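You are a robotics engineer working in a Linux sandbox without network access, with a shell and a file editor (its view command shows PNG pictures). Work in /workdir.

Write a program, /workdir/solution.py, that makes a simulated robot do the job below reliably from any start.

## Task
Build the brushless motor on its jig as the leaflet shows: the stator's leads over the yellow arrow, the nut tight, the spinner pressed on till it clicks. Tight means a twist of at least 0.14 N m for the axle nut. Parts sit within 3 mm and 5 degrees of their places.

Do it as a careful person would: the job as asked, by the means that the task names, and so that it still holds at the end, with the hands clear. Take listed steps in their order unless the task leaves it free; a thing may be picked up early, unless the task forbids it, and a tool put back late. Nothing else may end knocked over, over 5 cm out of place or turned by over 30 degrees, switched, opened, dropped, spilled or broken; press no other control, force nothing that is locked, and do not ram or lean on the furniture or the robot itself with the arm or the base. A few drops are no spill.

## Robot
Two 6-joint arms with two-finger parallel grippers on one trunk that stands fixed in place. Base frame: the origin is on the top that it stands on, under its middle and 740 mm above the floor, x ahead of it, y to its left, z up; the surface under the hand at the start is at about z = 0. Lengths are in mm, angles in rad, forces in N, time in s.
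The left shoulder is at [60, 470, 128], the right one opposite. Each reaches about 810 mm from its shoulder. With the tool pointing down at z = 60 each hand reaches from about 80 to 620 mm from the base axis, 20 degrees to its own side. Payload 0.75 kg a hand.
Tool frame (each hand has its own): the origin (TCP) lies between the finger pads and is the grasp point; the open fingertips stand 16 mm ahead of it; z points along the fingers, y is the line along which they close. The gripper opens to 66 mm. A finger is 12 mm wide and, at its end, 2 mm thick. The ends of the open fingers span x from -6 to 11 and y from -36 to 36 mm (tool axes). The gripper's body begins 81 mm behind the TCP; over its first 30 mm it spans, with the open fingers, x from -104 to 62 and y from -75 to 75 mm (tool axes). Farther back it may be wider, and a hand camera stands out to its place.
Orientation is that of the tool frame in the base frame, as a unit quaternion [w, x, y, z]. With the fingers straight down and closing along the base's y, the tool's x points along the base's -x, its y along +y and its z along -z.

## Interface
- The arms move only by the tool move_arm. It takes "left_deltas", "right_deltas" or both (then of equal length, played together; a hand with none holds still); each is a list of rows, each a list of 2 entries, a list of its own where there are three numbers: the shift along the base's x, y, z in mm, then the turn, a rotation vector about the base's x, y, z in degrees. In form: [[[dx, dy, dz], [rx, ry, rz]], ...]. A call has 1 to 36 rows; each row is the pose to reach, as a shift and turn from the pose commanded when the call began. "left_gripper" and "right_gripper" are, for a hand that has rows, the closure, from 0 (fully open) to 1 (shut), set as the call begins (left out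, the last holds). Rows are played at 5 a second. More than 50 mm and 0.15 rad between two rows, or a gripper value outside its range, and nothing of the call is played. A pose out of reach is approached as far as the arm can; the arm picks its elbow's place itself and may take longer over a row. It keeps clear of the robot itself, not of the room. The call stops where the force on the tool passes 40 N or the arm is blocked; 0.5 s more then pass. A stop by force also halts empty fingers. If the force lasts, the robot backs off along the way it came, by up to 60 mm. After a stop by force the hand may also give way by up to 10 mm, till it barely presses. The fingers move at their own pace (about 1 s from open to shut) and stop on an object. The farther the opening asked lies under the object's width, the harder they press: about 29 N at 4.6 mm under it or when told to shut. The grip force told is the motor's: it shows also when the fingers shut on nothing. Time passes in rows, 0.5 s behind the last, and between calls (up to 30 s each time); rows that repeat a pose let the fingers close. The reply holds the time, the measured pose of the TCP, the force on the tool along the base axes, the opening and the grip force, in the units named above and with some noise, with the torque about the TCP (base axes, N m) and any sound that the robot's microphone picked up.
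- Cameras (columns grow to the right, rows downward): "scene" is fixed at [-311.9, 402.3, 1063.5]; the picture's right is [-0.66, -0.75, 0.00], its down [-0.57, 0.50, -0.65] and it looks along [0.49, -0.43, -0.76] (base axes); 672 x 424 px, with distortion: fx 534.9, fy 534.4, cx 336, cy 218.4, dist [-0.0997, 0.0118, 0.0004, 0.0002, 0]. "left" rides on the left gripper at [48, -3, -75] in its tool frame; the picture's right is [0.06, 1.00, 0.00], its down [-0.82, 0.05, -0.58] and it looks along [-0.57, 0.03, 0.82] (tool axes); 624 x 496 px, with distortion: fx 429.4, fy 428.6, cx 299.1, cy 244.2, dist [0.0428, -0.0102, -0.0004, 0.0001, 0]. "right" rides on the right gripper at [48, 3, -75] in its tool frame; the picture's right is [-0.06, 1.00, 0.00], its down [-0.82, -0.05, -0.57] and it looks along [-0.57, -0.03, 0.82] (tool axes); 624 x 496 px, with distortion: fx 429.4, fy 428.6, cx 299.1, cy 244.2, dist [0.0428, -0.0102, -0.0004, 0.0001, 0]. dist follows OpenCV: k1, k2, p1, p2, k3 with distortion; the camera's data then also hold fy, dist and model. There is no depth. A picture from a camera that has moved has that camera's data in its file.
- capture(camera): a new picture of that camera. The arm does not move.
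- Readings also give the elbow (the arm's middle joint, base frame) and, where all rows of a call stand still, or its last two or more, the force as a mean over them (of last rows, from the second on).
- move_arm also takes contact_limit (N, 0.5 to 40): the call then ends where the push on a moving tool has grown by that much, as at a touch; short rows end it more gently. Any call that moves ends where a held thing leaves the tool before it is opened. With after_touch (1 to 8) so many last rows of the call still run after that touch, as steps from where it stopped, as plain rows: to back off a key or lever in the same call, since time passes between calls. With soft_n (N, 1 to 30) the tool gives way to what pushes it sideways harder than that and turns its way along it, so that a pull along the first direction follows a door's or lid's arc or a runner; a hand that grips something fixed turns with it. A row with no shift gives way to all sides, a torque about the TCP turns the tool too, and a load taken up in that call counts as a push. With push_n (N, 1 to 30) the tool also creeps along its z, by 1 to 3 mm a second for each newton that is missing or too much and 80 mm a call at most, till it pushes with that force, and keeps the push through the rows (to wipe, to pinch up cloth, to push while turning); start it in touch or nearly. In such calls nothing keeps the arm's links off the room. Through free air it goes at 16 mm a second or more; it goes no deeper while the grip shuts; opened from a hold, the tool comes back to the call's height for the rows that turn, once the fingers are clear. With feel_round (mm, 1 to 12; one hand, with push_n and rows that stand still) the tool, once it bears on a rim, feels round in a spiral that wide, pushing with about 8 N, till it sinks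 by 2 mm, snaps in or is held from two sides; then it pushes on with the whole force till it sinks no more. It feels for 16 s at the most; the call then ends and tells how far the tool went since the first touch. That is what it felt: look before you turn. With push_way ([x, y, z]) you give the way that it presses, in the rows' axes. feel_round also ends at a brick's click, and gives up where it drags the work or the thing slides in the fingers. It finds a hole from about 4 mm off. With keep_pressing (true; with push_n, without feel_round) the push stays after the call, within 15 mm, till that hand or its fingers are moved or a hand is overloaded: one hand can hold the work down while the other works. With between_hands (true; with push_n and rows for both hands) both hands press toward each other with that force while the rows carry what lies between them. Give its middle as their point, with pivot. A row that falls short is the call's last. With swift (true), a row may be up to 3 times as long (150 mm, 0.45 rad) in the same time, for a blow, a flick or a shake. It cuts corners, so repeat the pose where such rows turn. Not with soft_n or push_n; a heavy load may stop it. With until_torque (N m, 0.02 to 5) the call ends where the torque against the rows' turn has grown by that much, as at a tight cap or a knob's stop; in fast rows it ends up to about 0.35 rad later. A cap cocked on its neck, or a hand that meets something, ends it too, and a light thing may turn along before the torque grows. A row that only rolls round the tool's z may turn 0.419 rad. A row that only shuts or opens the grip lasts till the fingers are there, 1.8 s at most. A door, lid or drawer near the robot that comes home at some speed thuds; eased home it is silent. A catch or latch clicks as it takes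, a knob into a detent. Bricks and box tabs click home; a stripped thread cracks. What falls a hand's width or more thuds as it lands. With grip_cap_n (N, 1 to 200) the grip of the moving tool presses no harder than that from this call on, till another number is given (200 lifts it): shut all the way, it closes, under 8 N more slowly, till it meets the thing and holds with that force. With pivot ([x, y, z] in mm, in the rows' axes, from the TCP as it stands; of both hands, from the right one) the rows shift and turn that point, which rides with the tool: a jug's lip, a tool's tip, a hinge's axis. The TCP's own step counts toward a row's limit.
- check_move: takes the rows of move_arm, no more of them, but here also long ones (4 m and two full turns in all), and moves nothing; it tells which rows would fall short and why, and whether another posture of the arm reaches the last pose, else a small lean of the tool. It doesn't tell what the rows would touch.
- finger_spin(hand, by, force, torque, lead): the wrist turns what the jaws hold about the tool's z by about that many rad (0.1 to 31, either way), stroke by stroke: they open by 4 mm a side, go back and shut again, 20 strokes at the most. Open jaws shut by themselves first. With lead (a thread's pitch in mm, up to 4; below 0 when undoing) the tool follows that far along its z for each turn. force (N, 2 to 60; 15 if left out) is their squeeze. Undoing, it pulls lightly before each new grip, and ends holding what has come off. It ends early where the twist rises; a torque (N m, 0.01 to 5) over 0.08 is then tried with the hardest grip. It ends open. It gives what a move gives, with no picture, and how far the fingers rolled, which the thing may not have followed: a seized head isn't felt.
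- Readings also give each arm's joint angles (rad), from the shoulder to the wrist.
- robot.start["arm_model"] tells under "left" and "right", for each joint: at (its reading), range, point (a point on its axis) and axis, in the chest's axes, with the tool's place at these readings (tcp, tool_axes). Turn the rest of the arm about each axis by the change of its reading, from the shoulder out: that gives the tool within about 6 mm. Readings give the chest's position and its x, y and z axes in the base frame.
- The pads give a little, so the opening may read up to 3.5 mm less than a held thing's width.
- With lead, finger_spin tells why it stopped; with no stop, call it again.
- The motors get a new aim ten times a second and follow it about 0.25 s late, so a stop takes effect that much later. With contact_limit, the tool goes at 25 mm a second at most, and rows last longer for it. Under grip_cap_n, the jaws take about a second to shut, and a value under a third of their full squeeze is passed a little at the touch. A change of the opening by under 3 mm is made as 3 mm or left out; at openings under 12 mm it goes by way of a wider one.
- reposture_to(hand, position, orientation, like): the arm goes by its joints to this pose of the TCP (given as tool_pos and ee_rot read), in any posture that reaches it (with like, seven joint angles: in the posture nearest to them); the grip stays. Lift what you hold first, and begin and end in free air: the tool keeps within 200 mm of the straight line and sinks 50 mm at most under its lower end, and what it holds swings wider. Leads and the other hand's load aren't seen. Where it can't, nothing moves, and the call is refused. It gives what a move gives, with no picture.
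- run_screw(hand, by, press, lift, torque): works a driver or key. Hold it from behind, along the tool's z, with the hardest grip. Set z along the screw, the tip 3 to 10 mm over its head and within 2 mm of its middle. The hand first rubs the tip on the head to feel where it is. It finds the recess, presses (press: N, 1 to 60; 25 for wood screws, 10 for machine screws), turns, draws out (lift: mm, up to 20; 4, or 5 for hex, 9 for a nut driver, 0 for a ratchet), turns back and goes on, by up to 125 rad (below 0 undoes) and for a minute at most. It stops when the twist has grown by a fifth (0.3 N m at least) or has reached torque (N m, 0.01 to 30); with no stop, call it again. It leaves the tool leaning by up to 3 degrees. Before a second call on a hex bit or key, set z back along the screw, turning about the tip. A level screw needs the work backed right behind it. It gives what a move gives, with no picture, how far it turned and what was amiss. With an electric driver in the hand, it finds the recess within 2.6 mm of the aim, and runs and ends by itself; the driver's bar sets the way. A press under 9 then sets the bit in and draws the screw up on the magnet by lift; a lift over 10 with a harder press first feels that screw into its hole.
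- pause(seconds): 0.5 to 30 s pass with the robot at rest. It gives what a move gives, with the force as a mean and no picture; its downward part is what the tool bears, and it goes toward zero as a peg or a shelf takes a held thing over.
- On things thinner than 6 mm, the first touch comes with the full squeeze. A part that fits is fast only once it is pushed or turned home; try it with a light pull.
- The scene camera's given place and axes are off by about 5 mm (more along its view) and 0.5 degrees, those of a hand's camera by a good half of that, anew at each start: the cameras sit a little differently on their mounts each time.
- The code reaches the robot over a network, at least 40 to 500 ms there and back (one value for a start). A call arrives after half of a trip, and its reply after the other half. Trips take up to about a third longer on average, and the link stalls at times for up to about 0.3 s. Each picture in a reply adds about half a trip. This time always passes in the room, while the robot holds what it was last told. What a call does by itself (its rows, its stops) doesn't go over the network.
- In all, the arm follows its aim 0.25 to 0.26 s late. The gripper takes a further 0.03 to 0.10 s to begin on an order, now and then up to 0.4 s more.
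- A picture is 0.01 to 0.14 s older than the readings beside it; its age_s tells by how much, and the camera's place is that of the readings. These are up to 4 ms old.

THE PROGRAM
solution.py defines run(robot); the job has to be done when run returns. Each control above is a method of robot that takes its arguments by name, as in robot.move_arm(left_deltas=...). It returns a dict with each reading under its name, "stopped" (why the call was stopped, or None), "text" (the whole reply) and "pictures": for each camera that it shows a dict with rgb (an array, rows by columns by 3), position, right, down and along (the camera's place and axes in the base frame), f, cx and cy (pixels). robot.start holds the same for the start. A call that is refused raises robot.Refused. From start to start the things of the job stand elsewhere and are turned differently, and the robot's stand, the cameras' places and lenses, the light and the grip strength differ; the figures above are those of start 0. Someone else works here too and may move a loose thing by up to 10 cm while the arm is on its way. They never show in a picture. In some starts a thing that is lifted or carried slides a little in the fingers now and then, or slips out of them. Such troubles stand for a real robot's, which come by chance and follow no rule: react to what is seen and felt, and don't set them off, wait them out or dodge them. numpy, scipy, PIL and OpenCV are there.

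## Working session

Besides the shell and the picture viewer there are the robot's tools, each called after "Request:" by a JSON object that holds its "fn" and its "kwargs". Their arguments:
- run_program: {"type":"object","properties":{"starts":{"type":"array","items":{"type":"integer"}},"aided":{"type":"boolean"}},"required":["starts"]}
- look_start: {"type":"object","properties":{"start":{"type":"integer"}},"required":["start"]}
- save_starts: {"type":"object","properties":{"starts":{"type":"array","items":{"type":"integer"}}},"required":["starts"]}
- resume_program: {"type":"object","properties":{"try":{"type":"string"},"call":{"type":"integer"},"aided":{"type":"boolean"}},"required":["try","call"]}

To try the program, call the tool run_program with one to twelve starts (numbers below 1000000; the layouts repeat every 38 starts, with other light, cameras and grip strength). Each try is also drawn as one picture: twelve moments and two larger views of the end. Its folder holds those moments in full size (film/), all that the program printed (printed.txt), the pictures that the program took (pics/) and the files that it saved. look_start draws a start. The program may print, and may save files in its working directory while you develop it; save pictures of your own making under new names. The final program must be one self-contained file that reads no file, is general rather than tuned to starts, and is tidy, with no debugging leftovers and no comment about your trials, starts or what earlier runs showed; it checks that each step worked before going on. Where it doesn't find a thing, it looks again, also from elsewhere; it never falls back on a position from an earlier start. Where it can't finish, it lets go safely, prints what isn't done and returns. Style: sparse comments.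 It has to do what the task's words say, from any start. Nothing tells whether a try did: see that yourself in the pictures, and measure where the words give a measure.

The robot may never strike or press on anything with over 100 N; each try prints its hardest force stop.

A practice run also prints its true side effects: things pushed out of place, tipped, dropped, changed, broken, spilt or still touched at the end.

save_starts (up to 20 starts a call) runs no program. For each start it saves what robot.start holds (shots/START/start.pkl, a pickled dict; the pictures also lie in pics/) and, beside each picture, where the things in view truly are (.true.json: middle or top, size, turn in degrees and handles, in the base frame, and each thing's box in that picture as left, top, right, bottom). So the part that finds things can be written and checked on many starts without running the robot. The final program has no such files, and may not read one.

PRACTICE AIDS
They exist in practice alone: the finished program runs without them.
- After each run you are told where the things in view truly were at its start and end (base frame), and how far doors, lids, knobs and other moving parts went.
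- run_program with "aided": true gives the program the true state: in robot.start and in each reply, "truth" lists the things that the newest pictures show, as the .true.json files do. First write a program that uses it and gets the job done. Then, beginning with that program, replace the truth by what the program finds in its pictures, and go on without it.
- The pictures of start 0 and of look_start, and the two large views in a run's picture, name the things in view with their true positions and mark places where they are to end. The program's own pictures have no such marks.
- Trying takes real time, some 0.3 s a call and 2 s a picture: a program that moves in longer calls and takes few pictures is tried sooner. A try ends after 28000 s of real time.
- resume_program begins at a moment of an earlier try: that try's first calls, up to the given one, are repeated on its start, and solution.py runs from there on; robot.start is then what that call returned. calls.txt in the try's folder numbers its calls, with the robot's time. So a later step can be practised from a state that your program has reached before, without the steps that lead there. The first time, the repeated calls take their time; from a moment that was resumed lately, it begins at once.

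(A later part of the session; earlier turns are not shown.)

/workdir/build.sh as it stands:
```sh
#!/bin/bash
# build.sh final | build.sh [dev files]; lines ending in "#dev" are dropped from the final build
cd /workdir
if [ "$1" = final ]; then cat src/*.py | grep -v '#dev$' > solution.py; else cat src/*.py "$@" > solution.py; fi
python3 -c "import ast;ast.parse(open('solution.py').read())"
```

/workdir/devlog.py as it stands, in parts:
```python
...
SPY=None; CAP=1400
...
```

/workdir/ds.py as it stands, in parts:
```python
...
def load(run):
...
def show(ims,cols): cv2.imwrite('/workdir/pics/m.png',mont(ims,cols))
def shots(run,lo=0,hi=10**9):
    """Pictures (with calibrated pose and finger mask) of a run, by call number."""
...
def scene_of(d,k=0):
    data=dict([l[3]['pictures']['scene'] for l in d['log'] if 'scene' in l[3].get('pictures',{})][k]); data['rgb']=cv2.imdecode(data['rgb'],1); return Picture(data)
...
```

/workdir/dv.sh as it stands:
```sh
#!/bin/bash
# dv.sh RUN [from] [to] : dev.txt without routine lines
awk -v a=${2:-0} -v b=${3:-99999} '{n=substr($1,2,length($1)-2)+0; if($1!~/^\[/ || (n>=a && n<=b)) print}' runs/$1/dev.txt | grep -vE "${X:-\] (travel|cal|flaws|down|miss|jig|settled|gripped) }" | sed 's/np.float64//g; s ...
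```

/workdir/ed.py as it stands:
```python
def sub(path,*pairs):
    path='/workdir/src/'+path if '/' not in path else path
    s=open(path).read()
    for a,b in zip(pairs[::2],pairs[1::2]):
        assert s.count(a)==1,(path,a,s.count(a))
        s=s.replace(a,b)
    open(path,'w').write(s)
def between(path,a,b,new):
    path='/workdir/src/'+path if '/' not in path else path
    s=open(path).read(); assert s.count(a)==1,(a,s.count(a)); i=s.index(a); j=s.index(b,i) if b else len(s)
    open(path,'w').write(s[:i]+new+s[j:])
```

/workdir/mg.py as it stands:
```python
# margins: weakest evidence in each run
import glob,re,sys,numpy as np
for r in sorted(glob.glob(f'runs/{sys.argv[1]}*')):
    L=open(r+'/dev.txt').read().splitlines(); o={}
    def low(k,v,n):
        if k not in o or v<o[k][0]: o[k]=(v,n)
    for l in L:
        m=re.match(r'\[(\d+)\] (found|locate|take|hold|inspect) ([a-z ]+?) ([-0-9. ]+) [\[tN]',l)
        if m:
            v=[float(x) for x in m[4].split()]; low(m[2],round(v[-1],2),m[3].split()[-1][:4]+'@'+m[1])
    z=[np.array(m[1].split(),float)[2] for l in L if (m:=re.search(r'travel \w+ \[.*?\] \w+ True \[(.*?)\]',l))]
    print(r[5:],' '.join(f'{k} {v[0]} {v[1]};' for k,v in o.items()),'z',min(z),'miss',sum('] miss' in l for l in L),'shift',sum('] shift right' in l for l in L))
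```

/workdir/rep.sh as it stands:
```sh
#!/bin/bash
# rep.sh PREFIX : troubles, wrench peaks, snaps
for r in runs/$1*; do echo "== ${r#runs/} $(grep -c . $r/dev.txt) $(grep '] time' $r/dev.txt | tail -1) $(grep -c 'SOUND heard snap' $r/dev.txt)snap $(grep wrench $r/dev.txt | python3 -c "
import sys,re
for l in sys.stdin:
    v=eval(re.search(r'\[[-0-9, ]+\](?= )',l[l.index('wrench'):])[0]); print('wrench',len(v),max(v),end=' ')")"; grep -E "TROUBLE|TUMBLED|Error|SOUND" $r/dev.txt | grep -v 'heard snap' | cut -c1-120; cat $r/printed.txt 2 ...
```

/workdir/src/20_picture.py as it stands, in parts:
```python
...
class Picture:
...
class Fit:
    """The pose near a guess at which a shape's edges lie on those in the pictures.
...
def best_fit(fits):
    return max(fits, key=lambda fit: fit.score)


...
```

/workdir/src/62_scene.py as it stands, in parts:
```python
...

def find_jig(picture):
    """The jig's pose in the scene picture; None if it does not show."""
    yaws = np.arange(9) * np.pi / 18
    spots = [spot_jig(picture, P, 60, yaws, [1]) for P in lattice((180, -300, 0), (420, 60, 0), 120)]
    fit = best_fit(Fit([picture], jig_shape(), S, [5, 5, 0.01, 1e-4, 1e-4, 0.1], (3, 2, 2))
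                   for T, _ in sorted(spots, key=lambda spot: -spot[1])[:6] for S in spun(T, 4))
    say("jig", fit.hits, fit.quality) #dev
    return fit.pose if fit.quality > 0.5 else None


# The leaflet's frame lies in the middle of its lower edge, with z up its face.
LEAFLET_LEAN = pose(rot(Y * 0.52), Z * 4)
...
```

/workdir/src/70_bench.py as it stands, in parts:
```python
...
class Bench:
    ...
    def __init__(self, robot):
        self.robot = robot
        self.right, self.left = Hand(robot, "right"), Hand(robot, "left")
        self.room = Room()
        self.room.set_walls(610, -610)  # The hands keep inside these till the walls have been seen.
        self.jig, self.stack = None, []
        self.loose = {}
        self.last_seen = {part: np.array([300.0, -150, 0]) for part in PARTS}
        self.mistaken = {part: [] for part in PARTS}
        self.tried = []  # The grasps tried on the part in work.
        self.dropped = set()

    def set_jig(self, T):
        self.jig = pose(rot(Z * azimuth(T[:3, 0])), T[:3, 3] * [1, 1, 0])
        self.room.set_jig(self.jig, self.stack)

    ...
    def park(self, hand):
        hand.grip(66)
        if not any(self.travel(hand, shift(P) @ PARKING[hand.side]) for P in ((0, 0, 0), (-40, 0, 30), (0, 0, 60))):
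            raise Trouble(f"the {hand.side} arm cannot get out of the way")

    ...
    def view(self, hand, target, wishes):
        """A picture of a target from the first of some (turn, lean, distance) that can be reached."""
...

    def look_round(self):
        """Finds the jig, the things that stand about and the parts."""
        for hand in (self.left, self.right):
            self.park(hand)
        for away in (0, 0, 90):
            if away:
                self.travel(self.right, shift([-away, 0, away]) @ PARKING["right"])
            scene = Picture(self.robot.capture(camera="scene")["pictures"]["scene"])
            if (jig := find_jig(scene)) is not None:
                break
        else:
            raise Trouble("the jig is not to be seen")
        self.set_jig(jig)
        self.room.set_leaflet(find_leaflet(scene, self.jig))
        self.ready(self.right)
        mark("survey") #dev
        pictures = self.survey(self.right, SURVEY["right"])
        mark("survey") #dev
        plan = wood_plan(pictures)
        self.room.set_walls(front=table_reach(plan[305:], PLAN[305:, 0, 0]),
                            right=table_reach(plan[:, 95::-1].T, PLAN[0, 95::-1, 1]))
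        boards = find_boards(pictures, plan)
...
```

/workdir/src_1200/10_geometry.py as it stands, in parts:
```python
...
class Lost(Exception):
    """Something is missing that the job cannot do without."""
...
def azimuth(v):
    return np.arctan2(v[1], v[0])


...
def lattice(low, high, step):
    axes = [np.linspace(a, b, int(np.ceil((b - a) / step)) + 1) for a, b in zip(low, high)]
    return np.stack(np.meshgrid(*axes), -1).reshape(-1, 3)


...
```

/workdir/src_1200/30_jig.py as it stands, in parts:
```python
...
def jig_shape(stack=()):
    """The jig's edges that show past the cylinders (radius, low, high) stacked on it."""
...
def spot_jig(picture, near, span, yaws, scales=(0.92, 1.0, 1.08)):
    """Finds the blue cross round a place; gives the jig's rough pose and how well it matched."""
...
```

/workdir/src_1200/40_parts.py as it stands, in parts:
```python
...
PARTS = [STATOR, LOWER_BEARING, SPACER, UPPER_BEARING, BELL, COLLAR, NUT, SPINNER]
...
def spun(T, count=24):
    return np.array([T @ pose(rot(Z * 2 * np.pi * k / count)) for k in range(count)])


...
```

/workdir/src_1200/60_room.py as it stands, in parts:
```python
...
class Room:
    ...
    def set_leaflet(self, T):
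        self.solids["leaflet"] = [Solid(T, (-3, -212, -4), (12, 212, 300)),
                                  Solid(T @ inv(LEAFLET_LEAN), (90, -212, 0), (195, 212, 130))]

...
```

View /workdir/runs/036_start137/film.png

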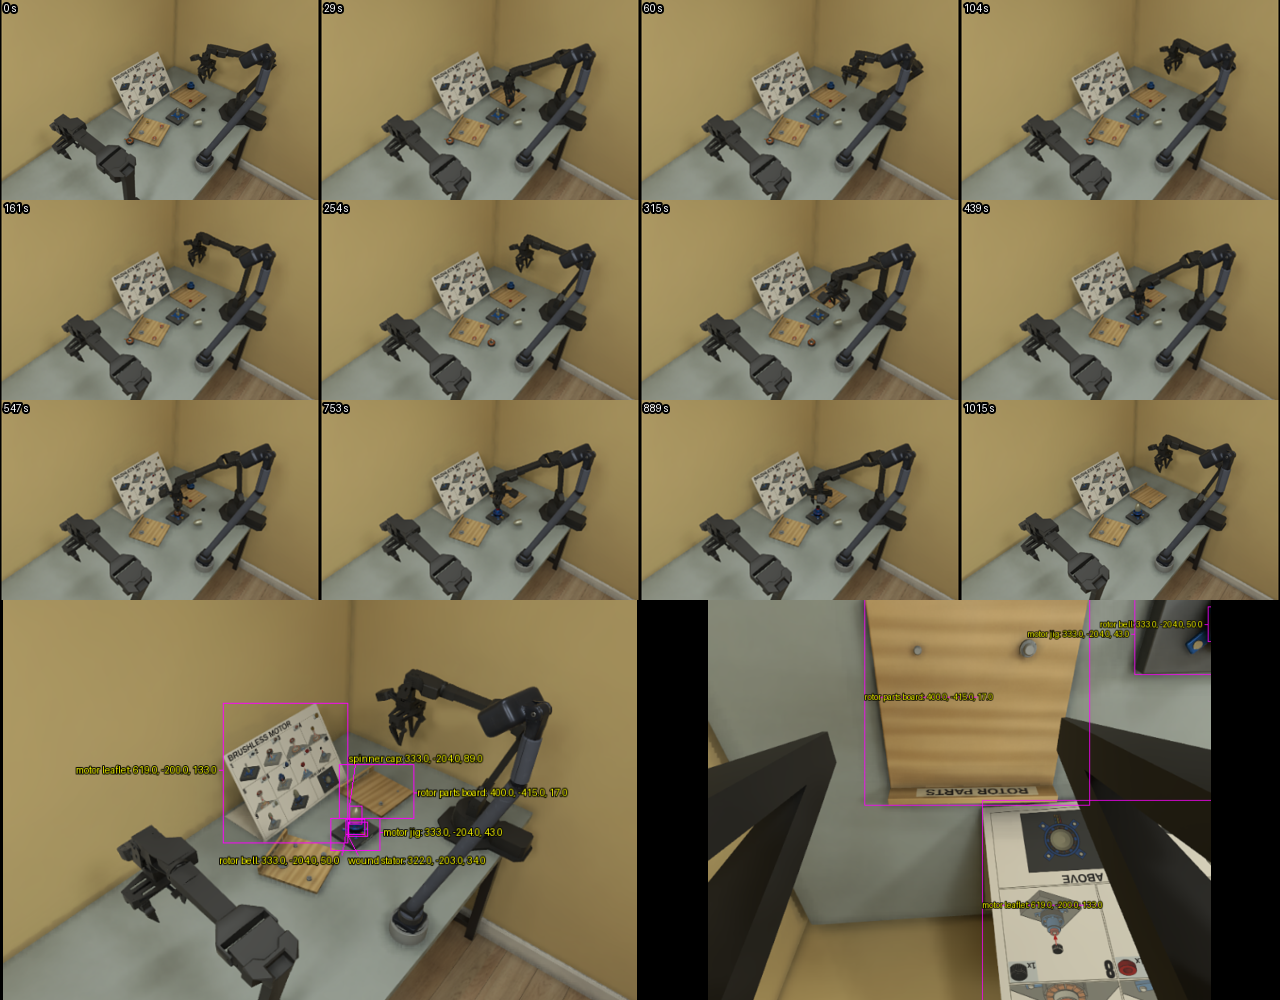

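```bash
cd /workdir && python3 - <<'EOF'
from ed import *
between('src/62_scene.py','def find_jig(','# The leaflet\'s frame','''def find_jig(picture, doubt):
    """The jig's pose in a picture whose camera may be aimed so far amiss; None if it does not show."""
    yaws, scales = np.arange(9) * np.pi / 18, {1 - doubt, 1, 1 + doubt}
    spots = [spot_jig(picture, P, 60, yaws, scales) for P in lattice((180, -300, 0), (420, 60, 0), 120)]
    slack = np.array([5, 5, 0.01, 1e-4, 1e-4, 0.1]) + doubt * np.array([300, 300, 300, 1, 1, 0])
    fit = best_fit(Fit([picture], jig_shape(), S, slack, (10, 7, 5, 3, 2, 2) if doubt else (3, 2, 2))
                   for T, _ in sorted(spots, key=lambda spot: -spot[1])[:6] for S in spun(T, 4))
    say("jig", fit.hits, fit.quality) #dev
    return fit.pose if fit.quality > 0.5 else None


''')
between('src/70_bench.py','    def look_round(self):','        self.room.set_leaflet(','''    def look_for_jig(self, scene):
        """The jig's pose by the scene picture, or else by the right hand's camera from high up."""
        jig, rows = find_jig(scene, 0), [-200, -60, -340]
        while jig is None and rows:
            wishes = [(0, lean, 420) for lean in (0, 0.2, 0.4)]
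            if picture := self.view(self.right, np.array([280.0, rows.pop(0), 0]), wishes):
                jig = find_jig(picture, 0.08)
        if jig is None:
            raise Lost("the jig is not to be seen")
        return jig

    def look_round(self):
        """Finds the jig, the things that stand about and the parts."""
        for hand in (self.left, self.right):
            self.park(hand)
        scene = Picture(self.robot.capture(camera="scene")["pictures"]["scene"])
        self.set_jig(self.look_for_jig(scene))
        self.last_seen = dict.fromkeys(PARTS, self.jig[:3, 3])
''')
sub('src/70_bench.py','''        self.loose = {}
        self.last_seen = {part: np.array([300.0, -150, 0]) for part in PARTS}
''','''        self.loose, self.last_seen = {}, {}
''')
EOF
grep -n "\] jig" runs/03[3-6]*/dev.txt | awk -F: '{if(!s[$1]++) print $3}' | sort -k4 -n | head -5 | tr '\n' ';'
cat > o18.py <<'EOF'
from ds import *
import os
Q=[]
def say(*a): Q.append(a[1:])
import ds; ds.say=say
for r in sorted(glob.glob('runs/036_*')+glob.glob('runs/035_*')):
    P,d=shots(os.path.basename(r),0,14); p=P[0]; p.pose=p.told; t=[t for t in d['start']['truth'] if t['name']=='motor jig'][0]['centre']
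    out=[]
    for pic,doubt in((scene_of(d),0),(p,0.08)):
        T=find_jig(pic,doubt); out+=[f'{Q[-1][0]} {Q[-1][1]:.2f}',None if T is None else (T[:3,3]-[*t[:2],0]).round(),None if T is None else round(np.degrees(azimuth(T[:3,0])))]
    print(r[9:],*out)
EOF
python3 o18.py
```

```text
[7] jig 112 0.7;[7] jig 106 0.71;[7] jig 108 0.74;[7] jig 114 0.75;[7] jig 111 0.76;start125 163 0.88 [3. 8. 0.] 0 179 0.87 [  5. -16.  -4.] -4
start127 151 0.76 [-5. -5.  0.] 0 157 0.92 [-4. -1.  0.] 1
start128 113 0.78 [14. -0.  0.] 0 174 0.92 [ -3. -12.  -1.] 5
start129 130 0.82 [0. 1. 0.] 0 156 0.84 [ -4. -17. -10.] 1
start130 170 0.91 [2. 0. 0.] 0 173 0.91 [ -3. -11.  -2.] 0
start131 111 0.76 [-11.  10.   0.] 0 180 0.94 [-9. -7. -4.] -2
start132 112 0.70 [10.  2.  0.] 1 156 0.81 [-13.  13.   2.] -2
start133 123 0.81 [-10.  14.   0.] 0 162 0.89 [-9. 10. -3.] -2
start134 172 0.92 [5. 5. 0.] 0 187 0.96 [-5.  1.  1.] 0
start135 111 0.76 [ 27. -21.   0.] 1 165 0.93 [-14.   2.  -1.] 1
start136 124 0.84 [-2.  6.  0.] 0 155 0.89 [ 26. -23.  -9.] 2
start137 132 0.84 [  7. -12.   0.] 1 161 0.90 [10. -2. -1.] -1
start138 108 0.74 [7. 4. 0.] 0 170 0.89 [-3. -4.  4.] 3
start139 129 0.81 [ 12. -12.   0.] -1 165 0.92 [-14.  20.   3.] 3
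start140 140 0.87 [ 10. -15.   0.] 0 169 0.89 [ 6.  4. -1.] 0
start141 106 0.71 [-5. 17.  0.] 0 179 0.94 [ 7.  9. -4.] 3
```

```bash
cd /workdir && cat > d9.py <<'EOF'
_fj=find_jig
def find_jig(picture,doubt):
    if not doubt and int(abs(SPY.start['right_tool_pos'][0])*10)%2: say('FORCED hand search'); return None
    return _fj(picture,doubt)
EOF
./build.sh devlog.py d7.py d9.py
```

```text
(no output)
```

Request:
{"fn": "run_program", "kwargs": {"starts": [142,143,144,145,146,147,148,149], "aided": true}}

```text
start 142: the program ran to its end; ended at 849 s after 562 calls; force stops 0; side effects: none; picture: runs/037_start142/film.png
truly, at the start (base frame, mm): wound stator middle [336.0, 102.0, 21.0], turned 65.0 degrees; ball bearing middle [233.0, 101.0, 23.0], turned -101.0 degrees; ball bearing middle [213.0, -2.0, 23.0], turned -101.0 degrees; brass spacer middle [306.0, -20.0, 24.0], turned -101.0 degrees; rotor bell middle [224.0, -211.0, 21.0], turned -156.0 degrees; axle collar middle [308.0, -336.0, 22.0], turned -80.0 degrees; axle nut middle [382.0, -438.0, 19.0], turned 142.0 degrees; spinner cap middle [216.0, -310.0, 19.0], turned -97.0 degrees; rotor parts board middle [370.0, -371.0, 17.0], turned -80.0 degrees; motor jig middle [330.0, -150.0, 43.0], turned -90.0 degrees; motor leaflet middle [593.0, -142.0, 133.0], turned -90.0 degrees
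truly, at the end (base frame, mm): wound stator middle [319.0, -150.0, 34.0], turned -90.0 degrees; rotor bell middle [330.0, -150.0, 50.0], turned -169.0 degrees; spinner cap middle [330.0, -150.0, 89.0], turned -98.0 degrees; rotor parts board middle [370.0, -372.0, 17.0], turned -80.0 degrees; motor jig middle [330.0, -150.0, 43.0], turned -90.0 degrees; motor leaflet middle [593.0, -142.0, 133.0], turned -90.0 degrees

start 143: the program ran to its end; ended at 916 s after 544 calls; force stops 0; side effects: none; picture: runs/037_start143/film.png
truly, at the start (base frame, mm): wound stator middle [353.0, 116.0, 9.0], turned -115.0 degrees; ball bearing middle [309.0, 71.0, 23.0], turned -115.0 degrees; ball bearing middle [264.0, -24.0, 23.0], turned -115.0 degrees; brass spacer middle [350.0, -64.0, 24.0], turned -115.0 degrees; rotor bell middle [364.0, -528.0, 26.0], turned 179.0 degrees; axle collar middle [227.0, -372.0, 22.0], turned -86.0 degrees; axle nut middle [218.0, -290.0, 7.0], turned 104.0 degrees; spinner cap middle [211.0, -197.0, 19.0], turned -115.0 degrees; rotor parts board middle [285.0, -413.0, 17.0], turned -86.0 degrees; motor jig middle [330.0, -200.0, 43.0], turned -90.0 degrees; motor leaflet middle [601.0, -196.0, 133.0], turned -93.0 degrees
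truly, at the end (base frame, mm): wound stator middle [319.0, -200.0, 34.0], turned -92.0 degrees; rotor bell middle [331.0, -201.0, 50.0], turned -73.0 degrees; spinner cap middle [331.0, -201.0, 89.0], turned 16.0 degrees; rotor parts board middle [285.0, -413.0, 17.0], turned -86.0 degrees; motor jig middle [330.0, -201.0, 43.0], turned -91.0 degrees; motor leaflet middle [601.0, -196.0, 133.0], turned -93.0 degrees

start 144: the program ran to its end; ended at 843 s after 607 calls; force stops 0; side effects: none; picture: runs/037_start144/film.png
truly, at the start (base frame, mm): wound stator middle [429.0, 97.0, 9.0], turned 5.0 degrees; ball bearing middle [262.0, 167.0, 23.0], turned -109.0 degrees; ball bearing middle [227.0, 67.0, 23.0], turned -109.0 degrees; brass spacer middle [317.0, 36.0, 24.0], turned -109.0 degrees; rotor bell middle [198.0, -69.0, 21.0], turned -10.0 degrees; axle collar middle [295.0, -306.0, 22.0], turned -121.0 degrees; axle nut middle [305.0, -57.0, 7.0], turned -32.0 degrees; spinner cap middle [261.0, -406.0, 31.0], turned 33.0 degrees; stator parts board middle [296.0, 97.0, 17.0], turned -109.0 degrees; motor jig middle [330.0, -150.0, 43.0], turned -90.0 degrees; motor leaflet middle [564.0, -174.0, 133.0], turned -91.0 degrees; rotor parts board middle [320.0, -372.0, 17.0], turned -121.0 degrees
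truly, at the end (base frame, mm): wound stator middle [319.0, -149.0, 34.0], turned -91.0 degrees; rotor bell middle [330.0, -150.0, 50.0], turned -35.0 degrees; spinner cap middle [330.0, -150.0, 89.0], turned -172.0 degrees; rotor parts board middle [320.0, -372.0, 17.0], turned -121.0 degrees; motor jig middle [330.0, -150.0, 43.0], turned -90.0 degrees; motor leaflet middle [566.0, -174.0, 133.0], turned -91.0 degrees; stator parts board middle [296.0, 97.0, 17.0], turned -109.0 degrees

start 145: the program ran to its end; ended at 769 s after 518 calls; force stops 0; side effects: none; picture: runs/037_start145/film.png
truly, at the start (base frame, mm): wound stator middle [205.0, -1.0, 9.0], turned 122.0 degrees; ball bearing middle [254.0, 111.0, 23.0], turned -73.0 degrees; ball bearing middle [286.0, 11.0, 23.0], turned -73.0 degrees; rotor bell middle [204.0, -342.0, 21.0], turned 84.0 degrees; axle collar middle [295.0, -295.0, 22.0], turned -90.0 degrees; axle nut middle [376.0, -284.0, 19.0], turned 158.0 degrees; spinner cap middle [244.0, -475.0, 19.0], turned 73.0 degrees; rotor parts board middle [350.0, -340.0, 17.0], turned -90.0 degrees; motor jig middle [330.0, -150.0, 43.0], turned -90.0 degrees; motor leaflet middle [582.0, -60.0, 133.0], turned -94.0 degrees
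truly, at the end (base frame, mm): wound stator middle [320.0, -150.0, 34.0], turned -90.0 degrees; rotor bell middle [330.0, -151.0, 50.0], turned 102.0 degrees; spinner cap middle [330.0, -151.0, 89.0], turned -162.0 degrees; rotor parts board middle [350.0, -340.0, 17.0], turned -90.0 degrees; motor jig middle [330.0, -150.0, 43.0], turned -90.0 degrees; stator parts board middle [324.0, 76.0, 17.0], turned -73.0 degrees

start 146: the program ran to its end; ended at 794 s after 624 calls; force stops 0; side effects: none; picture: runs/037_start146/film.png
truly, at the start (base frame, mm): wound stator middle [463.0, -73.0, 9.0], turned 164.0 degrees; ball bearing middle [294.0, 93.0, 23.0], turned -85.0 degrees; ball bearing middle [303.0, -12.0, 23.0], turned -85.0 degrees; brass spacer middle [397.0, -4.0, 24.0], turned -85.0 degrees; rotor bell middle [215.0, -164.0, 21.0], turned -147.0 degrees; axle collar middle [227.0, -295.0, 22.0], turned -86.0 degrees; axle nut middle [299.0, -395.0, 19.0], turned 140.0 degrees; spinner cap middle [111.0, -266.0, 19.0], turned -171.0 degrees; stator parts board middle [353.0, 42.0, 17.0], turned -85.0 degrees; motor jig middle [330.0, -150.0, 43.0], turned -90.0 degrees; rotor parts board middle [285.0, -335.0, 17.0], turned -86.0 degrees; motor leaflet middle [617.0, -159.0, 133.0], turned -90.0 degrees
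truly, at the end (base frame, mm): wound stator middle [320.0, -151.0, 34.0], turned -91.0 degrees; ball bearing middle [331.0, -151.0, 47.0], turned -103.0 degrees; ball bearing middle [331.0, -151.0, 64.0], turned -103.0 degrees; brass spacer middle [331.0, -151.0, 56.0], turned -94.0 degrees; rotor bell middle [331.0, -152.0, 50.0], turned -163.0 degrees; spinner cap middle [331.0, -152.0, 89.0], turned -65.0 degrees; rotor parts board middle [285.0, -335.0, 17.0], turned -86.0 degrees; motor jig middle [331.0, -152.0, 43.0], turned -92.0 degrees; motor leaflet middle [617.0, -159.0, 133.0], turned -90.0 degrees

start 147: the program ran to its end; ended at 807 s after 520 calls; force stops 0; side effects: none; picture: runs/037_start147/film.png
truly, at the start (base frame, mm): wound stator middle [127.0, 21.0, 9.0], turned -143.0 degrees; ball bearing middle [176.0, 86.0, 23.0], turned -71.0 degrees; ball bearing middle [211.0, -13.0, 23.0], turned -71.0 degrees; brass spacer middle [300.0, 18.0, 24.0], turned -71.0 degrees; rotor bell middle [421.0, -260.0, 33.0], turned -108.0 degrees; axle collar middle [323.0, -292.0, 22.0], turned -89.0 degrees; axle nut middle [440.0, -185.0, 7.0], turned -126.0 degrees; spinner cap middle [387.0, -379.0, 31.0], turned -68.0 degrees; stator parts board middle [246.0, 52.0, 17.0], turned -71.0 degrees; motor jig middle [330.0, -150.0, 43.0], turned -90.0 degrees; rotor parts board middle [379.0, -336.0, 17.0], turned -89.0 degrees; motor leaflet middle [607.0, -194.0, 133.0], turned -91.0 degrees
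truly, at the end (base frame, mm): wound stator middle [319.0, -150.0, 34.0], turned -90.0 degrees; brass spacer middle [330.0, -150.0, 56.0], turned -85.0 degrees; rotor bell middle [330.0, -150.0, 50.0], turned -94.0 degrees; spinner cap middle [330.0, -150.0, 89.0], turned -166.0 degrees; rotor parts board middle [379.0, -336.0, 17.0], turned -89.0 degrees; motor jig middle [330.0, -150.0, 43.0], turned -90.0 degrees; motor leaflet middle [607.0, -194.0, 133.0], turned -91.0 degrees

start 148: the program ran to its end; ended at 999 s after 697 calls; force stops 0; side effects: none; picture: runs/037_start148/film.png
truly, at the start (base frame, mm): wound stator middle [285.0, 213.0, 9.0], turned -133.0 degrees; ball bearing middle [199.0, 142.0, 23.0], turned -88.0 degrees; ball bearing middle [203.0, 37.0, 23.0], turned -88.0 degrees; brass spacer middle [298.0, 41.0, 24.0], turned -88.0 degrees; rotor bell middle [249.0, -486.0, 21.0], turned 160.0 degrees; axle collar middle [249.0, -296.0, 22.0], turned -84.0 degrees; axle nut middle [317.0, -271.0, 19.0], turned 155.0 degrees; spinner cap middle [426.0, -354.0, 19.0], turned 92.0 degrees; rotor parts board middle [308.0, -336.0, 17.0], turned -84.0 degrees; motor jig middle [280.0, -150.0, 43.0], turned -90.0 degrees; motor leaflet middle [563.0, -143.0, 133.0], turned -89.0 degrees
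truly, at the end (base frame, mm): wound stator middle [269.0, -150.0, 34.0], turned -90.0 degrees; brass spacer middle [280.0, -150.0, 56.0], turned -104.0 degrees; rotor bell middle [280.0, -151.0, 50.0], turned -140.0 degrees; spinner cap middle [280.0, -151.0, 89.0], turned 71.0 degrees; rotor parts board middle [308.0, -336.0, 17.0], turned -84.0 degrees; motor jig middle [280.0, -150.0, 43.0], turned -90.0 degrees; motor leaflet middle [563.0, -143.0, 133.0], turned -89.0 degrees; stator parts board middle [256.0, 89.0, 17.0], turned -88.0 degrees

start 149: the program ran to its end; ended at 911 s after 592 calls; force stops 0; side effects: none; picture: runs/037_start149/film.png
truly, at the start (base frame, mm): wound stator middle [416.0, 119.0, 21.0], turned -151.0 degrees; ball bearing middle [319.0, 161.0, 23.0], turned -125.0 degrees; ball bearing middle [259.0, 74.0, 23.0], turned -125.0 degrees; brass spacer middle [337.0, 20.0, 24.0], turned -125.0 degrees; rotor bell middle [235.0, -472.0, 27.0], turned -15.0 degrees; axle nut middle [241.0, -146.0, 7.0], turned -53.0 degrees; spinner cap middle [326.0, -433.0, 31.0], turned 19.0 degrees; stator parts board middle [333.0, 84.0, 17.0], turned -125.0 degrees; motor jig middle [330.0, -150.0, 43.0], turned -90.0 degrees; rotor parts board middle [336.0, -368.0, 17.0], turned -76.0 degrees; motor leaflet middle [600.0, -186.0, 133.0], turned -86.0 degrees
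truly, at the end (base frame, mm): wound stator middle [320.0, -150.0, 34.0], turned -90.0 degrees; rotor bell middle [331.0, -150.0, 50.0], turned 16.0 degrees; spinner cap middle [331.0, -150.0, 89.0], turned -172.0 degrees; rotor parts board middle [336.0, -369.0, 17.0], turned -76.0 degrees; motor jig middle [330.0, -150.0, 43.0], turned -90.0 degrees; motor leaflet middle [600.0, -186.0, 133.0], turned -86.0 degrees; stator parts board middle [333.0, 84.0, 17.0], turned -125.0 degrees
```

```bash
cd /workdir && ./rep.sh 037 && python3 mg.py 037 | tail -25; grep -l FORCED runs/037*/dev.txt | tr '\n' ' '; python3 - <<'EOF'
import pickle
d=pickle.load(open('runs/037_start144/log.pkl','rb')); last=None
for n,name,kw,o in d['log']:
    for t in o.get('truth',[]):
        if t['name']=='motor leaflet' and t['centre']!=last: last=t['centre']; print(n,name,last)
EOF
```

```text
== 037_start142 366 [562] time 1556.36 141.5 1snap wrench 35 24 
[484] TROUBLE the spinner has turned in the hand 
== 037_start143 358 [544] time 1561.62 151.79 1snap wrench 32 22 
== 037_start144 412 [607] time 1512.9 202.09 1snap wrench 13 24 
[512] TROUBLE the spinner slipped out of the hand 
== 037_start145 350 [518] time 1435.99 164.65 1snap wrench 5 26 
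== 037_start146 381 [624] time 1485.44 147.07 1snap wrench 33 32 
[110] TROUBLE the stator has turned in the hand 
[111] TROUBLE the stator slipped out of the hand 
== 037_start147 350 [520] time 1442.6 139.26 1snap wrench 7 21 wrench 10 22 
== 037_start148 429 [697] time 1806.87 217.56 1snap wrench 29 21 wrench 33 24 
[617] TROUBLE the spinner has turned in the hand 
== 037_start149 407 [592] time 1586.87 172.42 1snap wrench 10 23 
037_start142 found 0.71 spac@99; locate 0.86 spin@498; take 0.84 spin@502; hold 0.47 spin@484; inspect 0.87 nut@469; z -9.1 miss 18 shift 0
037_start143 found 0.64 nut@99; locate 0.83 bell@272; take 0.8 nut@354; hold 0.71 stat@129; inspect 0.84 nut@475; z -8.0 miss 19 shift 0
037_start144 found 0.75 spac@99; locate 0.76 spin@502; take 0.56 nut@413; hold 0.61 nut@422; inspect 0.27 spin@524; z -13.1 miss 19 shift 1
037_start145 found 0.61 spin@99; locate 0.91 bell@283; take 0.8 spin@462; hold 0.6 nut@384; inspect 0.76 nut@452; z -9.8 miss 17 shift 0
037_start146 found 0.74 nut@96; locate 0.89 spac@246; take 0.76 nut@419; hold 0.32 stat@110; inspect 0.14 stat@126; z -17.6 miss 19 shift 0
037_start147 found 0.77 spac@96; locate 0.87 spac@186; take 0.84 spac@190; hold 0.78 nut@362; inspect 0.78 nut@448; z -9.4 miss 17 shift 0
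037_start148 found 0.63 spin@99; locate 0.67 spin@582; take 0.76 nut@426; hold 0.43 spin@617; inspect 0.81 nut@578; z -7.7 miss 20 shift 3
037_start149 found 0.77 spac@96; locate 0.82 spin@499; take 0.77 spac@247; hold 0.82 nut@428; inspect 0.82 nut@495; z -8.2 miss 24 shift 1
runs/037_start142/dev.txt runs/037_start143/dev.txt runs/037_start144/dev.txt runs/037_start145/dev.txt runs/037_start148/dev.txt 1 move_arm [564.0, -174.0, 133.0]
126 move_arm [566.0, -174.0, 133.0]
```

```bash
cd /workdir && python3 - <<'EOF'
import pickle,numpy as np
d=pickle.load(open('runs/037_start144/log.pkl','rb'))
print(d['jig0'][:3,3].round())
for n,name,kw,o in d['log'][100:128]:
    t=[t['centre'] for t in o.get('truth',[]) if t['name']=='motor leaflet']
    s='left' if any('left' in k for k in kw) or kw.get('camera')=='left' else 'right'
    print(n,name,s,t,o.get(s+'_tool_pos'),o.get(s+'_wrist_force'),o.get('stopped')) if name!='check_move' else 0
EOF
X='\] (down|miss|jig|cal|flaws|find|found|board|grasps) ' W=150 ./dv.sh 037_start144 100 128; X='\] (down|miss|jig|cal|flaws|find|board|travel|settled|grasps|shift) ' W=150 ./dv.sh 037_start142 478 490;  X='\] (down|miss|jig|cal|flaws|find|board|travel|settled|grasps|shift) ' W=150 ./dv.sh 037_start148 605 620
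```

```text
[ 353. -151.    0.]
102 move_arm right [[564.0, -174.0, 133.0]] [371.1, 48.6, 75.7] [-4.3, -8.3, 0.7] None
103 capture right [[564.0, -174.0, 133.0]] None None None
104 move_arm right [[564.0, -174.0, 133.0]] [371.7, 49.3, 73.0] [3.3, 5.5, 0.4] None
106 move_arm right [[564.0, -174.0, 133.0]] [289.4, -452.3, 262.8] [5.0, 1.2, 2.2] None
108 move_arm left [[564.0, -174.0, 133.0]] [287.0, -7.9, 241.6] [-6.6, 13.8, -7.8] None
109 capture left [[564.0, -174.0, 133.0]] None None None
111 move_arm left [[564.0, -174.0, 133.0]] [254.2, -52.6, 179.8] [0.4, -3.0, 3.4] None
112 capture left [[564.0, -174.0, 133.0]] None None None
114 move_arm left [[564.0, -174.0, 133.0]] [338.2, -18.5, 180.5] [-9.2, 12.6, -5.0] None
115 capture left [[564.0, -174.0, 133.0]] None None None
117 move_arm left [[564.0, -174.0, 133.0]] [283.7, -29.5, 131.5] [6.0, -12.6, -0.3] None
118 capture left [[564.0, -174.0, 133.0]] None None None
120 move_arm left [[564.0, -174.0, 133.0]] [293.0, -45.3, 165.6] [-4.6, 12.0, -2.7] None
121 capture left [[564.0, -174.0, 133.0]] None None None
122 move_arm left [[564.0, -174.0, 133.0]] [292.7, -45.4, 166.6] [-3.1, 6.9, -1.9] None
124 move_arm left [[564.0, -174.0, 133.0]] [438.5, 99.5, 60.4] [0.9, -0.9, 2.8] None
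125 capture left [[564.0, -174.0, 133.0]] None None None
126 move_arm left [[566.0, -174.0, 133.0]] [432.6, 103.1, 22.4] [7.4, -7.6, 2.5] None
127 capture left [[566.0, -174.0, 133.0]] None None None
128 move_arm left [[566.0, -174.0, 133.0]] [432.2, 102.3, 22.0] [7.5, -7.6, 1.4] None
[102] travel right [391.0  41.7  80.5] 27 True [-6.7  1.1 -3.2] None
[103] locate stator 92 1.0 [-0.3  0.0  0.4 -0.1  2.4  1.6] truth [2.8 0.4 1.3] T1/0
[103] shift right SetAside 5 []
[103] shift left SetAside 5 [(1.2, 7, 61), (1.6, 7, 61), (1.7, 14, 61), (1.8, 7, 61), (1.9, 16, 61), (2.0, 14, 61), (2.1, 8, 61), (2.1, 7, 61), (2.2, 
[106] travel right [ 330.0 -450.0  260.0] 27 True [ 0.3 -1.4  3.8] None
[108] travel left [287.9  -5.9 248.8] 21 True [-0.9 -2.0 -7.2] None
[111] travel left [262.0 -56.7 183.1] 4 True [-0.2  1.4 -5.2] None
[114] travel left [344.1 -20.1 183.1] 8 True [ 5.0  1.8 -0.9] None
[117] travel left [298.9 -29.2 137.1] 5 True [-1.7  0.4 -4.6] None
[120] travel left [307.2 -46.8 165.1] 2 True [-0.4  0.7  0.9] None
[124] travel left [441.6 108.2  59.6] 11 True [-1.4  1.0  0.4] None
[125] take stator 85 1.0 [-2.3 -3.8 -3.4 -0.6 -0.8 -0.0] truth [-1.   2.5 -2. ] T0/0
[127] take stator 81 1.0 [ 0.3 -0.3  0.6 -0.0 -0.3 -0.1] truth [-1.4  2.3 -1.3] T1/0
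[479] take spinner 45 0.98 [ 0.0  0.4 -0.3 -0.6 -0.2 -0.0] truth [-1.3  0.4  0.3] T91/91
[482] gripped 36.5 33.1 [ 0.5 -0.9 -0.4  0.9 -0.3  0.0] [ 1.0 -0.6 -0.2]
[484] hold spinner 36.7 18 0.47 [-0.8  0.2  5.1 25.3  2.9  0.0] truth [-2.  -1.2  3.4] T117/119
[484] TROUBLE the spinner has turned in the hand 
[607] locate spinner 75 1.0 [-8.1  1.8 -2.7 -4.0 -3.2  0.0] truth [0.4 1.2 1.6] T94/91
[611] take spinner 49 0.91 [-1.9  2.3 -0.0  1.8  1.9 -0.0] truth [0.2 2.2 0.1] T92/91
[613] take spinner 50 0.98 [-0.0  0.1  0.6  0.7  0.1 -0.0] truth [0.8 2.2 0.3] T91/91
[615] gripped 36.7 27.4 [-0.7 -0.5  0.1 -1.3  0.1 -0.2] [2.1 4.1 0.4]
[617] hold spinner 36.7 13 0.43 [  2.3   1.6   9.3 -16.9  -0.3   0.0] truth [ 9.6 -0.3  8.2] T109/119
[617] TROUBLE the spinner has turned in the hand 
```

```bash
cd /workdir && ./build.sh final && cp solution.py final_1405.py && cp -r src src_1405; awk 'length>120{print}' solution.py; grep -nE "say\(|mark\(|truth|DEG|_tb|open\(|pickle|#dev" solution.py; grep -n "print(" solution.py; wc solution.py; python3 - <<'EOF'
import ast,builtins
src=open('/workdir/solution.py').read(); t=ast.parse(src); g={}; exec(src,g)
stored={n.id for n in ast.walk(t) if isinstance(n,ast.Name) and isinstance(n.ctx,ast.Store)}|{n.arg for n in ast.walk(t) if isinstance(n,ast.arg)}|{n.name for n in ast.walk(t) if isinstance(n,(ast.FunctionDef,ast.ExceptHandler)) and n.name}
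print('undefined',{n.id for n in ast.walk(t) if isinstance(n,ast.Name)}-stored-set(g)-set(dir(builtins)))
EOF
```

```text
2123:        print(f"Stopped: {trouble}. Not done: {', '.join(part.name for part in left_to_do)}.")
  2126  13134 100604 solution.py
undefined set()
```

Request:
{"fn": "run_program", "kwargs": {"starts": [150,151,152,153,154,155,156,157], "aided": false}}

```text
start 150: the program ran to its end; ended at 695 s after 512 calls; force stops 0; side effects: none; picture: runs/038_start150/film.png
truly, at the start (base frame, mm): wound stator middle [161.0, -119.0, 9.0], turned 52.0 degrees; ball bearing middle [271.0, 47.0, 23.0], turned -99.0 degrees; ball bearing middle [254.0, -57.0, 23.0], turned -99.0 degrees; brass spacer middle [347.0, -72.0, 24.0], turned -99.0 degrees; rotor bell middle [416.0, -218.0, 21.0], turned -93.0 degrees; axle collar middle [302.0, -354.0, 22.0], turned -126.0 degrees; axle nut middle [180.0, -246.0, 7.0], turned 27.0 degrees; spinner cap middle [212.0, -506.0, 19.0], turned -91.0 degrees; rotor parts board middle [320.0, -423.0, 17.0], turned -126.0 degrees; motor jig middle [280.0, -200.0, 43.0], turned -90.0 degrees; motor leaflet middle [565.0, -194.0, 133.0], turned -90.0 degrees
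truly, at the end (base frame, mm): wound stator middle [269.0, -200.0, 34.0], turned -90.0 degrees; rotor bell middle [280.0, -199.0, 50.0], turned -76.0 degrees; spinner cap middle [280.0, -199.0, 89.0], turned -70.0 degrees; rotor parts board middle [320.0, -423.0, 17.0], turned -126.0 degrees; motor jig middle [280.0, -200.0, 43.0], turned -90.0 degrees; motor leaflet middle [565.0, -194.0, 133.0], turned -90.0 degrees

start 151: the program ran to its end; ended at 764 s after 544 calls; force stops 0; side effects: none; picture: runs/038_start151/film.png
truly, at the start (base frame, mm): wound stator middle [337.0, 102.0, 23.0], turned 85.0 degrees; ball bearing middle [249.0, 109.0, 23.0], turned -61.0 degrees; ball bearing middle [299.0, 18.0, 23.0], turned -61.0 degrees; brass spacer middle [383.0, 64.0, 24.0], turned -61.0 degrees; rotor bell middle [201.0, -86.0, 21.0], turned 79.0 degrees; axle collar middle [305.0, -287.0, 22.0], turned -97.0 degrees; axle nut middle [76.0, -289.0, 7.0], turned 178.0 degrees; spinner cap middle [441.0, -90.0, 19.0], turned -9.0 degrees; stator parts board middle [323.0, 88.0, 17.0], turned -61.0 degrees; motor jig middle [330.0, -150.0, 43.0], turned -90.0 degrees; rotor parts board middle [354.0, -338.0, 17.0], turned -97.0 degrees; motor leaflet middle [598.0, -173.0, 133.0], turned -90.0 degrees
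truly, at the end (base frame, mm): wound stator middle [320.0, -149.0, 34.0], turned -93.0 degrees; brass spacer middle [330.0, -150.0, 56.0], turned -60.0 degrees; rotor bell middle [330.0, -149.0, 50.0], turned 64.0 degrees; spinner cap middle [330.0, -149.0, 89.0], turned 110.0 degrees; rotor parts board middle [354.0, -338.0, 17.0], turned -97.0 degrees; motor jig middle [330.0, -150.0, 43.0], turned -90.0 degrees; motor leaflet middle [598.0, -173.0, 133.0], turned -90.0 degrees; stator parts board middle [323.0, 88.0, 17.0], turned -61.0 degrees

start 152: the program ran to its end; ended at 728 s after 525 calls; force stops 0; side effects: none; picture: runs/038_start152/film.png
truly, at the start (base frame, mm): wound stator middle [205.0, 102.0, 9.0], turned 179.0 degrees; ball bearing middle [353.0, 131.0, 23.0], turned -102.0 degrees; ball bearing middle [331.0, 28.0, 23.0], turned -102.0 degrees; brass spacer middle [423.0, 8.0, 24.0], turned -102.0 degrees; rotor bell middle [309.0, -390.0, 33.0], turned -103.0 degrees; axle collar middle [179.0, -348.0, 22.0], turned -65.0 degrees; axle nut middle [215.0, -375.0, 19.0], turned 170.0 degrees; spinner cap middle [476.0, -298.0, 19.0], turned -69.0 degrees; rotor parts board middle [248.0, -365.0, 17.0], turned -65.0 degrees; motor jig middle [330.0, -150.0, 43.0], turned -90.0 degrees; motor leaflet middle [619.0, -150.0, 133.0], turned -90.0 degrees
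truly, at the end (base frame, mm): wound stator middle [320.0, -150.0, 34.0], turned -91.0 degrees; rotor bell middle [331.0, -150.0, 50.0], turned -74.0 degrees; spinner cap middle [331.0, -150.0, 89.0], turned 100.0 degrees; rotor parts board middle [248.0, -365.0, 17.0], turned -65.0 degrees; motor jig middle [330.0, -150.0, 43.0], turned -90.0 degrees; motor leaflet middle [619.0, -150.0, 133.0], turned -90.0 degrees

start 153: the program ran to its end; ended at 686 s after 522 calls; force stops 0; side effects: none; picture: runs/038_start153/film.png
truly, at the start (base frame, mm): wound stator middle [109.0, 65.0, 9.0], turned -124.0 degrees; ball bearing middle [175.0, 86.0, 23.0], turned -60.0 degrees; ball bearing middle [228.0, -5.0, 23.0], turned -60.0 degrees; brass spacer middle [310.0, 42.0, 24.0], turned -60.0 degrees; rotor bell middle [317.0, -317.0, 33.0], turned -52.0 degrees; axle collar middle [266.0, -345.0, 22.0], turned -62.0 degrees; axle nut middle [456.0, -87.0, 7.0], turned -19.0 degrees; spinner cap middle [385.0, -423.0, 31.0], turned -63.0 degrees; stator parts board middle [250.0, 66.0, 17.0], turned -60.0 degrees; rotor parts board middle [335.0, -359.0, 17.0], turned -62.0 degrees; motor jig middle [330.0, -150.0, 43.0], turned -90.0 degrees; motor leaflet middle [610.0, -137.0, 133.0], turned -89.0 degrees
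truly, at the end (base frame, mm): wound stator middle [319.0, -150.0, 34.0], turned -88.0 degrees; rotor bell middle [331.0, -150.0, 50.0], turned -39.0 degrees; spinner cap middle [331.0, -150.0, 89.0], turned -97.0 degrees; rotor parts board middle [335.0, -359.0, 17.0], turned -62.0 degrees; motor jig middle [330.0, -150.0, 43.0], turned -90.0 degrees

start 154: the program ran to its end; ended at 1049 s after 619 calls; force stops 0; side effects: none; picture: runs/038_start154/film.png
truly, at the start (base frame, mm): wound stator middle [419.0, 135.0, 23.0], turned -25.0 degrees; ball bearing middle [302.0, 140.0, 23.0], turned -109.0 degrees; ball bearing middle [268.0, 40.0, 23.0], turned -109.0 degrees; brass spacer middle [358.0, 10.0, 24.0], turned -109.0 degrees; rotor bell middle [199.0, -287.0, 21.0], turned -154.0 degrees; axle collar middle [272.0, -282.0, 22.0], turned -86.0 degrees; axle nut middle [345.0, -476.0, 7.0], turned -159.0 degrees; spinner cap middle [444.0, -428.0, 19.0], turned 14.0 degrees; rotor parts board middle [330.0, -323.0, 17.0], turned -86.0 degrees; motor jig middle [330.0, -150.0, 43.0], turned -90.0 degrees; motor leaflet middle [593.0, -103.0, 133.0], turned -91.0 degrees
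truly, at the end (base frame, mm): wound stator middle [320.0, -151.0, 34.0], turned -92.0 degrees; rotor bell middle [331.0, -152.0, 50.0], turned -154.0 degrees; spinner cap middle [331.0, -152.0, 89.0], turned 112.0 degrees; rotor parts board middle [330.0, -323.0, 17.0], turned -86.0 degrees; motor jig middle [331.0, -151.0, 43.0], turned -91.0 degrees

start 155: the program ran to its end; ended at 736 s after 536 calls; force stops 0; side effects: none; picture: runs/038_start155/film.png
truly, at the start (base frame, mm): wound stator middle [226.0, 51.0, 9.0], turned 175.0 degrees; ball bearing middle [348.0, 119.0, 23.0], turned -106.0 degrees; ball bearing middle [320.0, 18.0, 23.0], turned -106.0 degrees; brass spacer middle [411.0, -8.0, 24.0], turned -106.0 degrees; rotor bell middle [278.0, -457.0, 27.0], turned -97.0 degrees; axle collar middle [296.0, -295.0, 22.0], turned -90.0 degrees; axle nut middle [241.0, -341.0, 7.0], turned 129.0 degrees; spinner cap middle [444.0, -183.0, 19.0], turned 147.0 degrees; rotor parts board middle [350.0, -340.0, 17.0], turned -90.0 degrees; motor jig middle [330.0, -150.0, 43.0], turned -90.0 degrees; motor leaflet middle [619.0, -150.0, 133.0], turned -90.0 degrees
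truly, at the end (base frame, mm): wound stator middle [319.0, -150.0, 34.0], turned -91.0 degrees; rotor bell middle [330.0, -149.0, 50.0], turned -126.0 degrees; spinner cap middle [330.0, -150.0, 90.0], turned 112.0 degrees; rotor parts board middle [350.0, -341.0, 17.0], turned -90.0 degrees; motor jig middle [330.0, -150.0, 43.0], turned -90.0 degrees

start 156: the program ran to its end; ended at 1010 s after 673 calls; force stops 0; side effects: none; picture: runs/038_start156/film.png
truly, at the start (base frame, mm): wound stator middle [274.0, 162.0, 9.0], turned 77.0 degrees; ball bearing middle [339.0, 106.0, 23.0], turned -98.0 degrees; ball bearing middle [325.0, 2.0, 23.0], turned -98.0 degrees; brass spacer middle [419.0, -11.0, 24.0], turned -98.0 degrees; rotor bell middle [456.0, -132.0, 21.0], turned -11.0 degrees; axle collar middle [253.0, -337.0, 22.0], turned -71.0 degrees; axle nut middle [134.0, -159.0, 7.0], turned -61.0 degrees; spinner cap middle [280.0, -415.0, 32.0], turned 105.0 degrees; stator parts board middle [386.0, 44.0, 17.0], turned -98.0 degrees; motor jig middle [330.0, -150.0, 43.0], turned -90.0 degrees; rotor parts board middle [319.0, -362.0, 17.0], turned -71.0 degrees; motor leaflet middle [613.0, -102.0, 133.0], turned -89.0 degrees
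truly, at the end (base frame, mm): wound stator middle [320.0, -150.0, 34.0], turned -90.0 degrees; ball bearing middle [330.0, -150.0, 47.0], turned -83.0 degrees; rotor bell middle [331.0, -150.0, 50.0], turned 4.0 degrees; spinner cap middle [331.0, -150.0, 89.0], turned 164.0 degrees; rotor parts board middle [319.0, -362.0, 17.0], turned -71.0 degrees; motor jig middle [330.0, -150.0, 43.0], turned -90.0 degrees

start 157: the program ran to its end; ended at 716 s after 535 calls; force stops 0; side effects: none; picture: runs/038_start157/film.png
truly, at the start (base frame, mm): wound stator middle [214.0, -98.0, 9.0], turned 148.0 degrees; ball bearing middle [320.0, 109.0, 23.0], turned -99.0 degrees; ball bearing middle [304.0, 5.0, 23.0], turned -99.0 degrees; brass spacer middle [398.0, -9.0, 24.0], turned -99.0 degrees; rotor bell middle [401.0, -253.0, 33.0], turned 178.0 degrees; axle collar middle [297.0, -291.0, 22.0], turned -93.0 degrees; axle nut middle [480.0, -422.0, 7.0], turned -97.0 degrees; spinner cap middle [210.0, -274.0, 19.0], turned 167.0 degrees; rotor parts board middle [350.0, -340.0, 17.0], turned -93.0 degrees; motor jig middle [330.0, -150.0, 43.0], turned -90.0 degrees; motor leaflet middle [616.0, -105.0, 133.0], turned -91.0 degrees; stator parts board middle [366.0, 46.0, 17.0], turned -99.0 degrees
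truly, at the end (base frame, mm): wound stator middle [319.0, -150.0, 34.0], turned -89.0 degrees; rotor bell middle [330.0, -150.0, 50.0], turned -166.0 degrees; spinner cap middle [330.0, -150.0, 89.0], turned -156.0 degrees; rotor parts board middle [350.0, -340.0, 17.0], turned -93.0 degrees; motor jig middle [330.0, -150.0, 43.0], turned -90.0 degrees
```

```bash
cd /workdir; ls runs/038_start150; cat runs/038_*/printed.txt; sed -n '1,3p;400,404p' runs/038_start150/calls.txt | cut -c1-260; grep -ciE "snap|left the tool|thud|crack" runs/038_*/calls.txt | tr '\n' ' '; ls runs/038_start150/pics | tail -6
```

```text
calls.txt
film
film.png
pics
printed.txt
solution.py
1 1.0 s move_arm
2 1.1 s check_move
3 2.5 s move_arm
400 534.8 s move_arm
401 535.6 s move_arm
402 536.5 s move_arm
403 537.3 s move_arm
404 538.1 s move_arm
runs/038_start150/calls.txt:0 runs/038_start151/calls.txt:0 runs/038_start152/calls.txt:0 runs/038_start153/calls.txt:0 runs/038_start154/calls.txt:0 runs/038_start155/calls.txt:0 runs/038_start156/calls.txt:0 runs/038_start157/calls.txt:0 528_right.json
528_right.png
545_right.json
545_right.png
548_right.json
548_right.png
```

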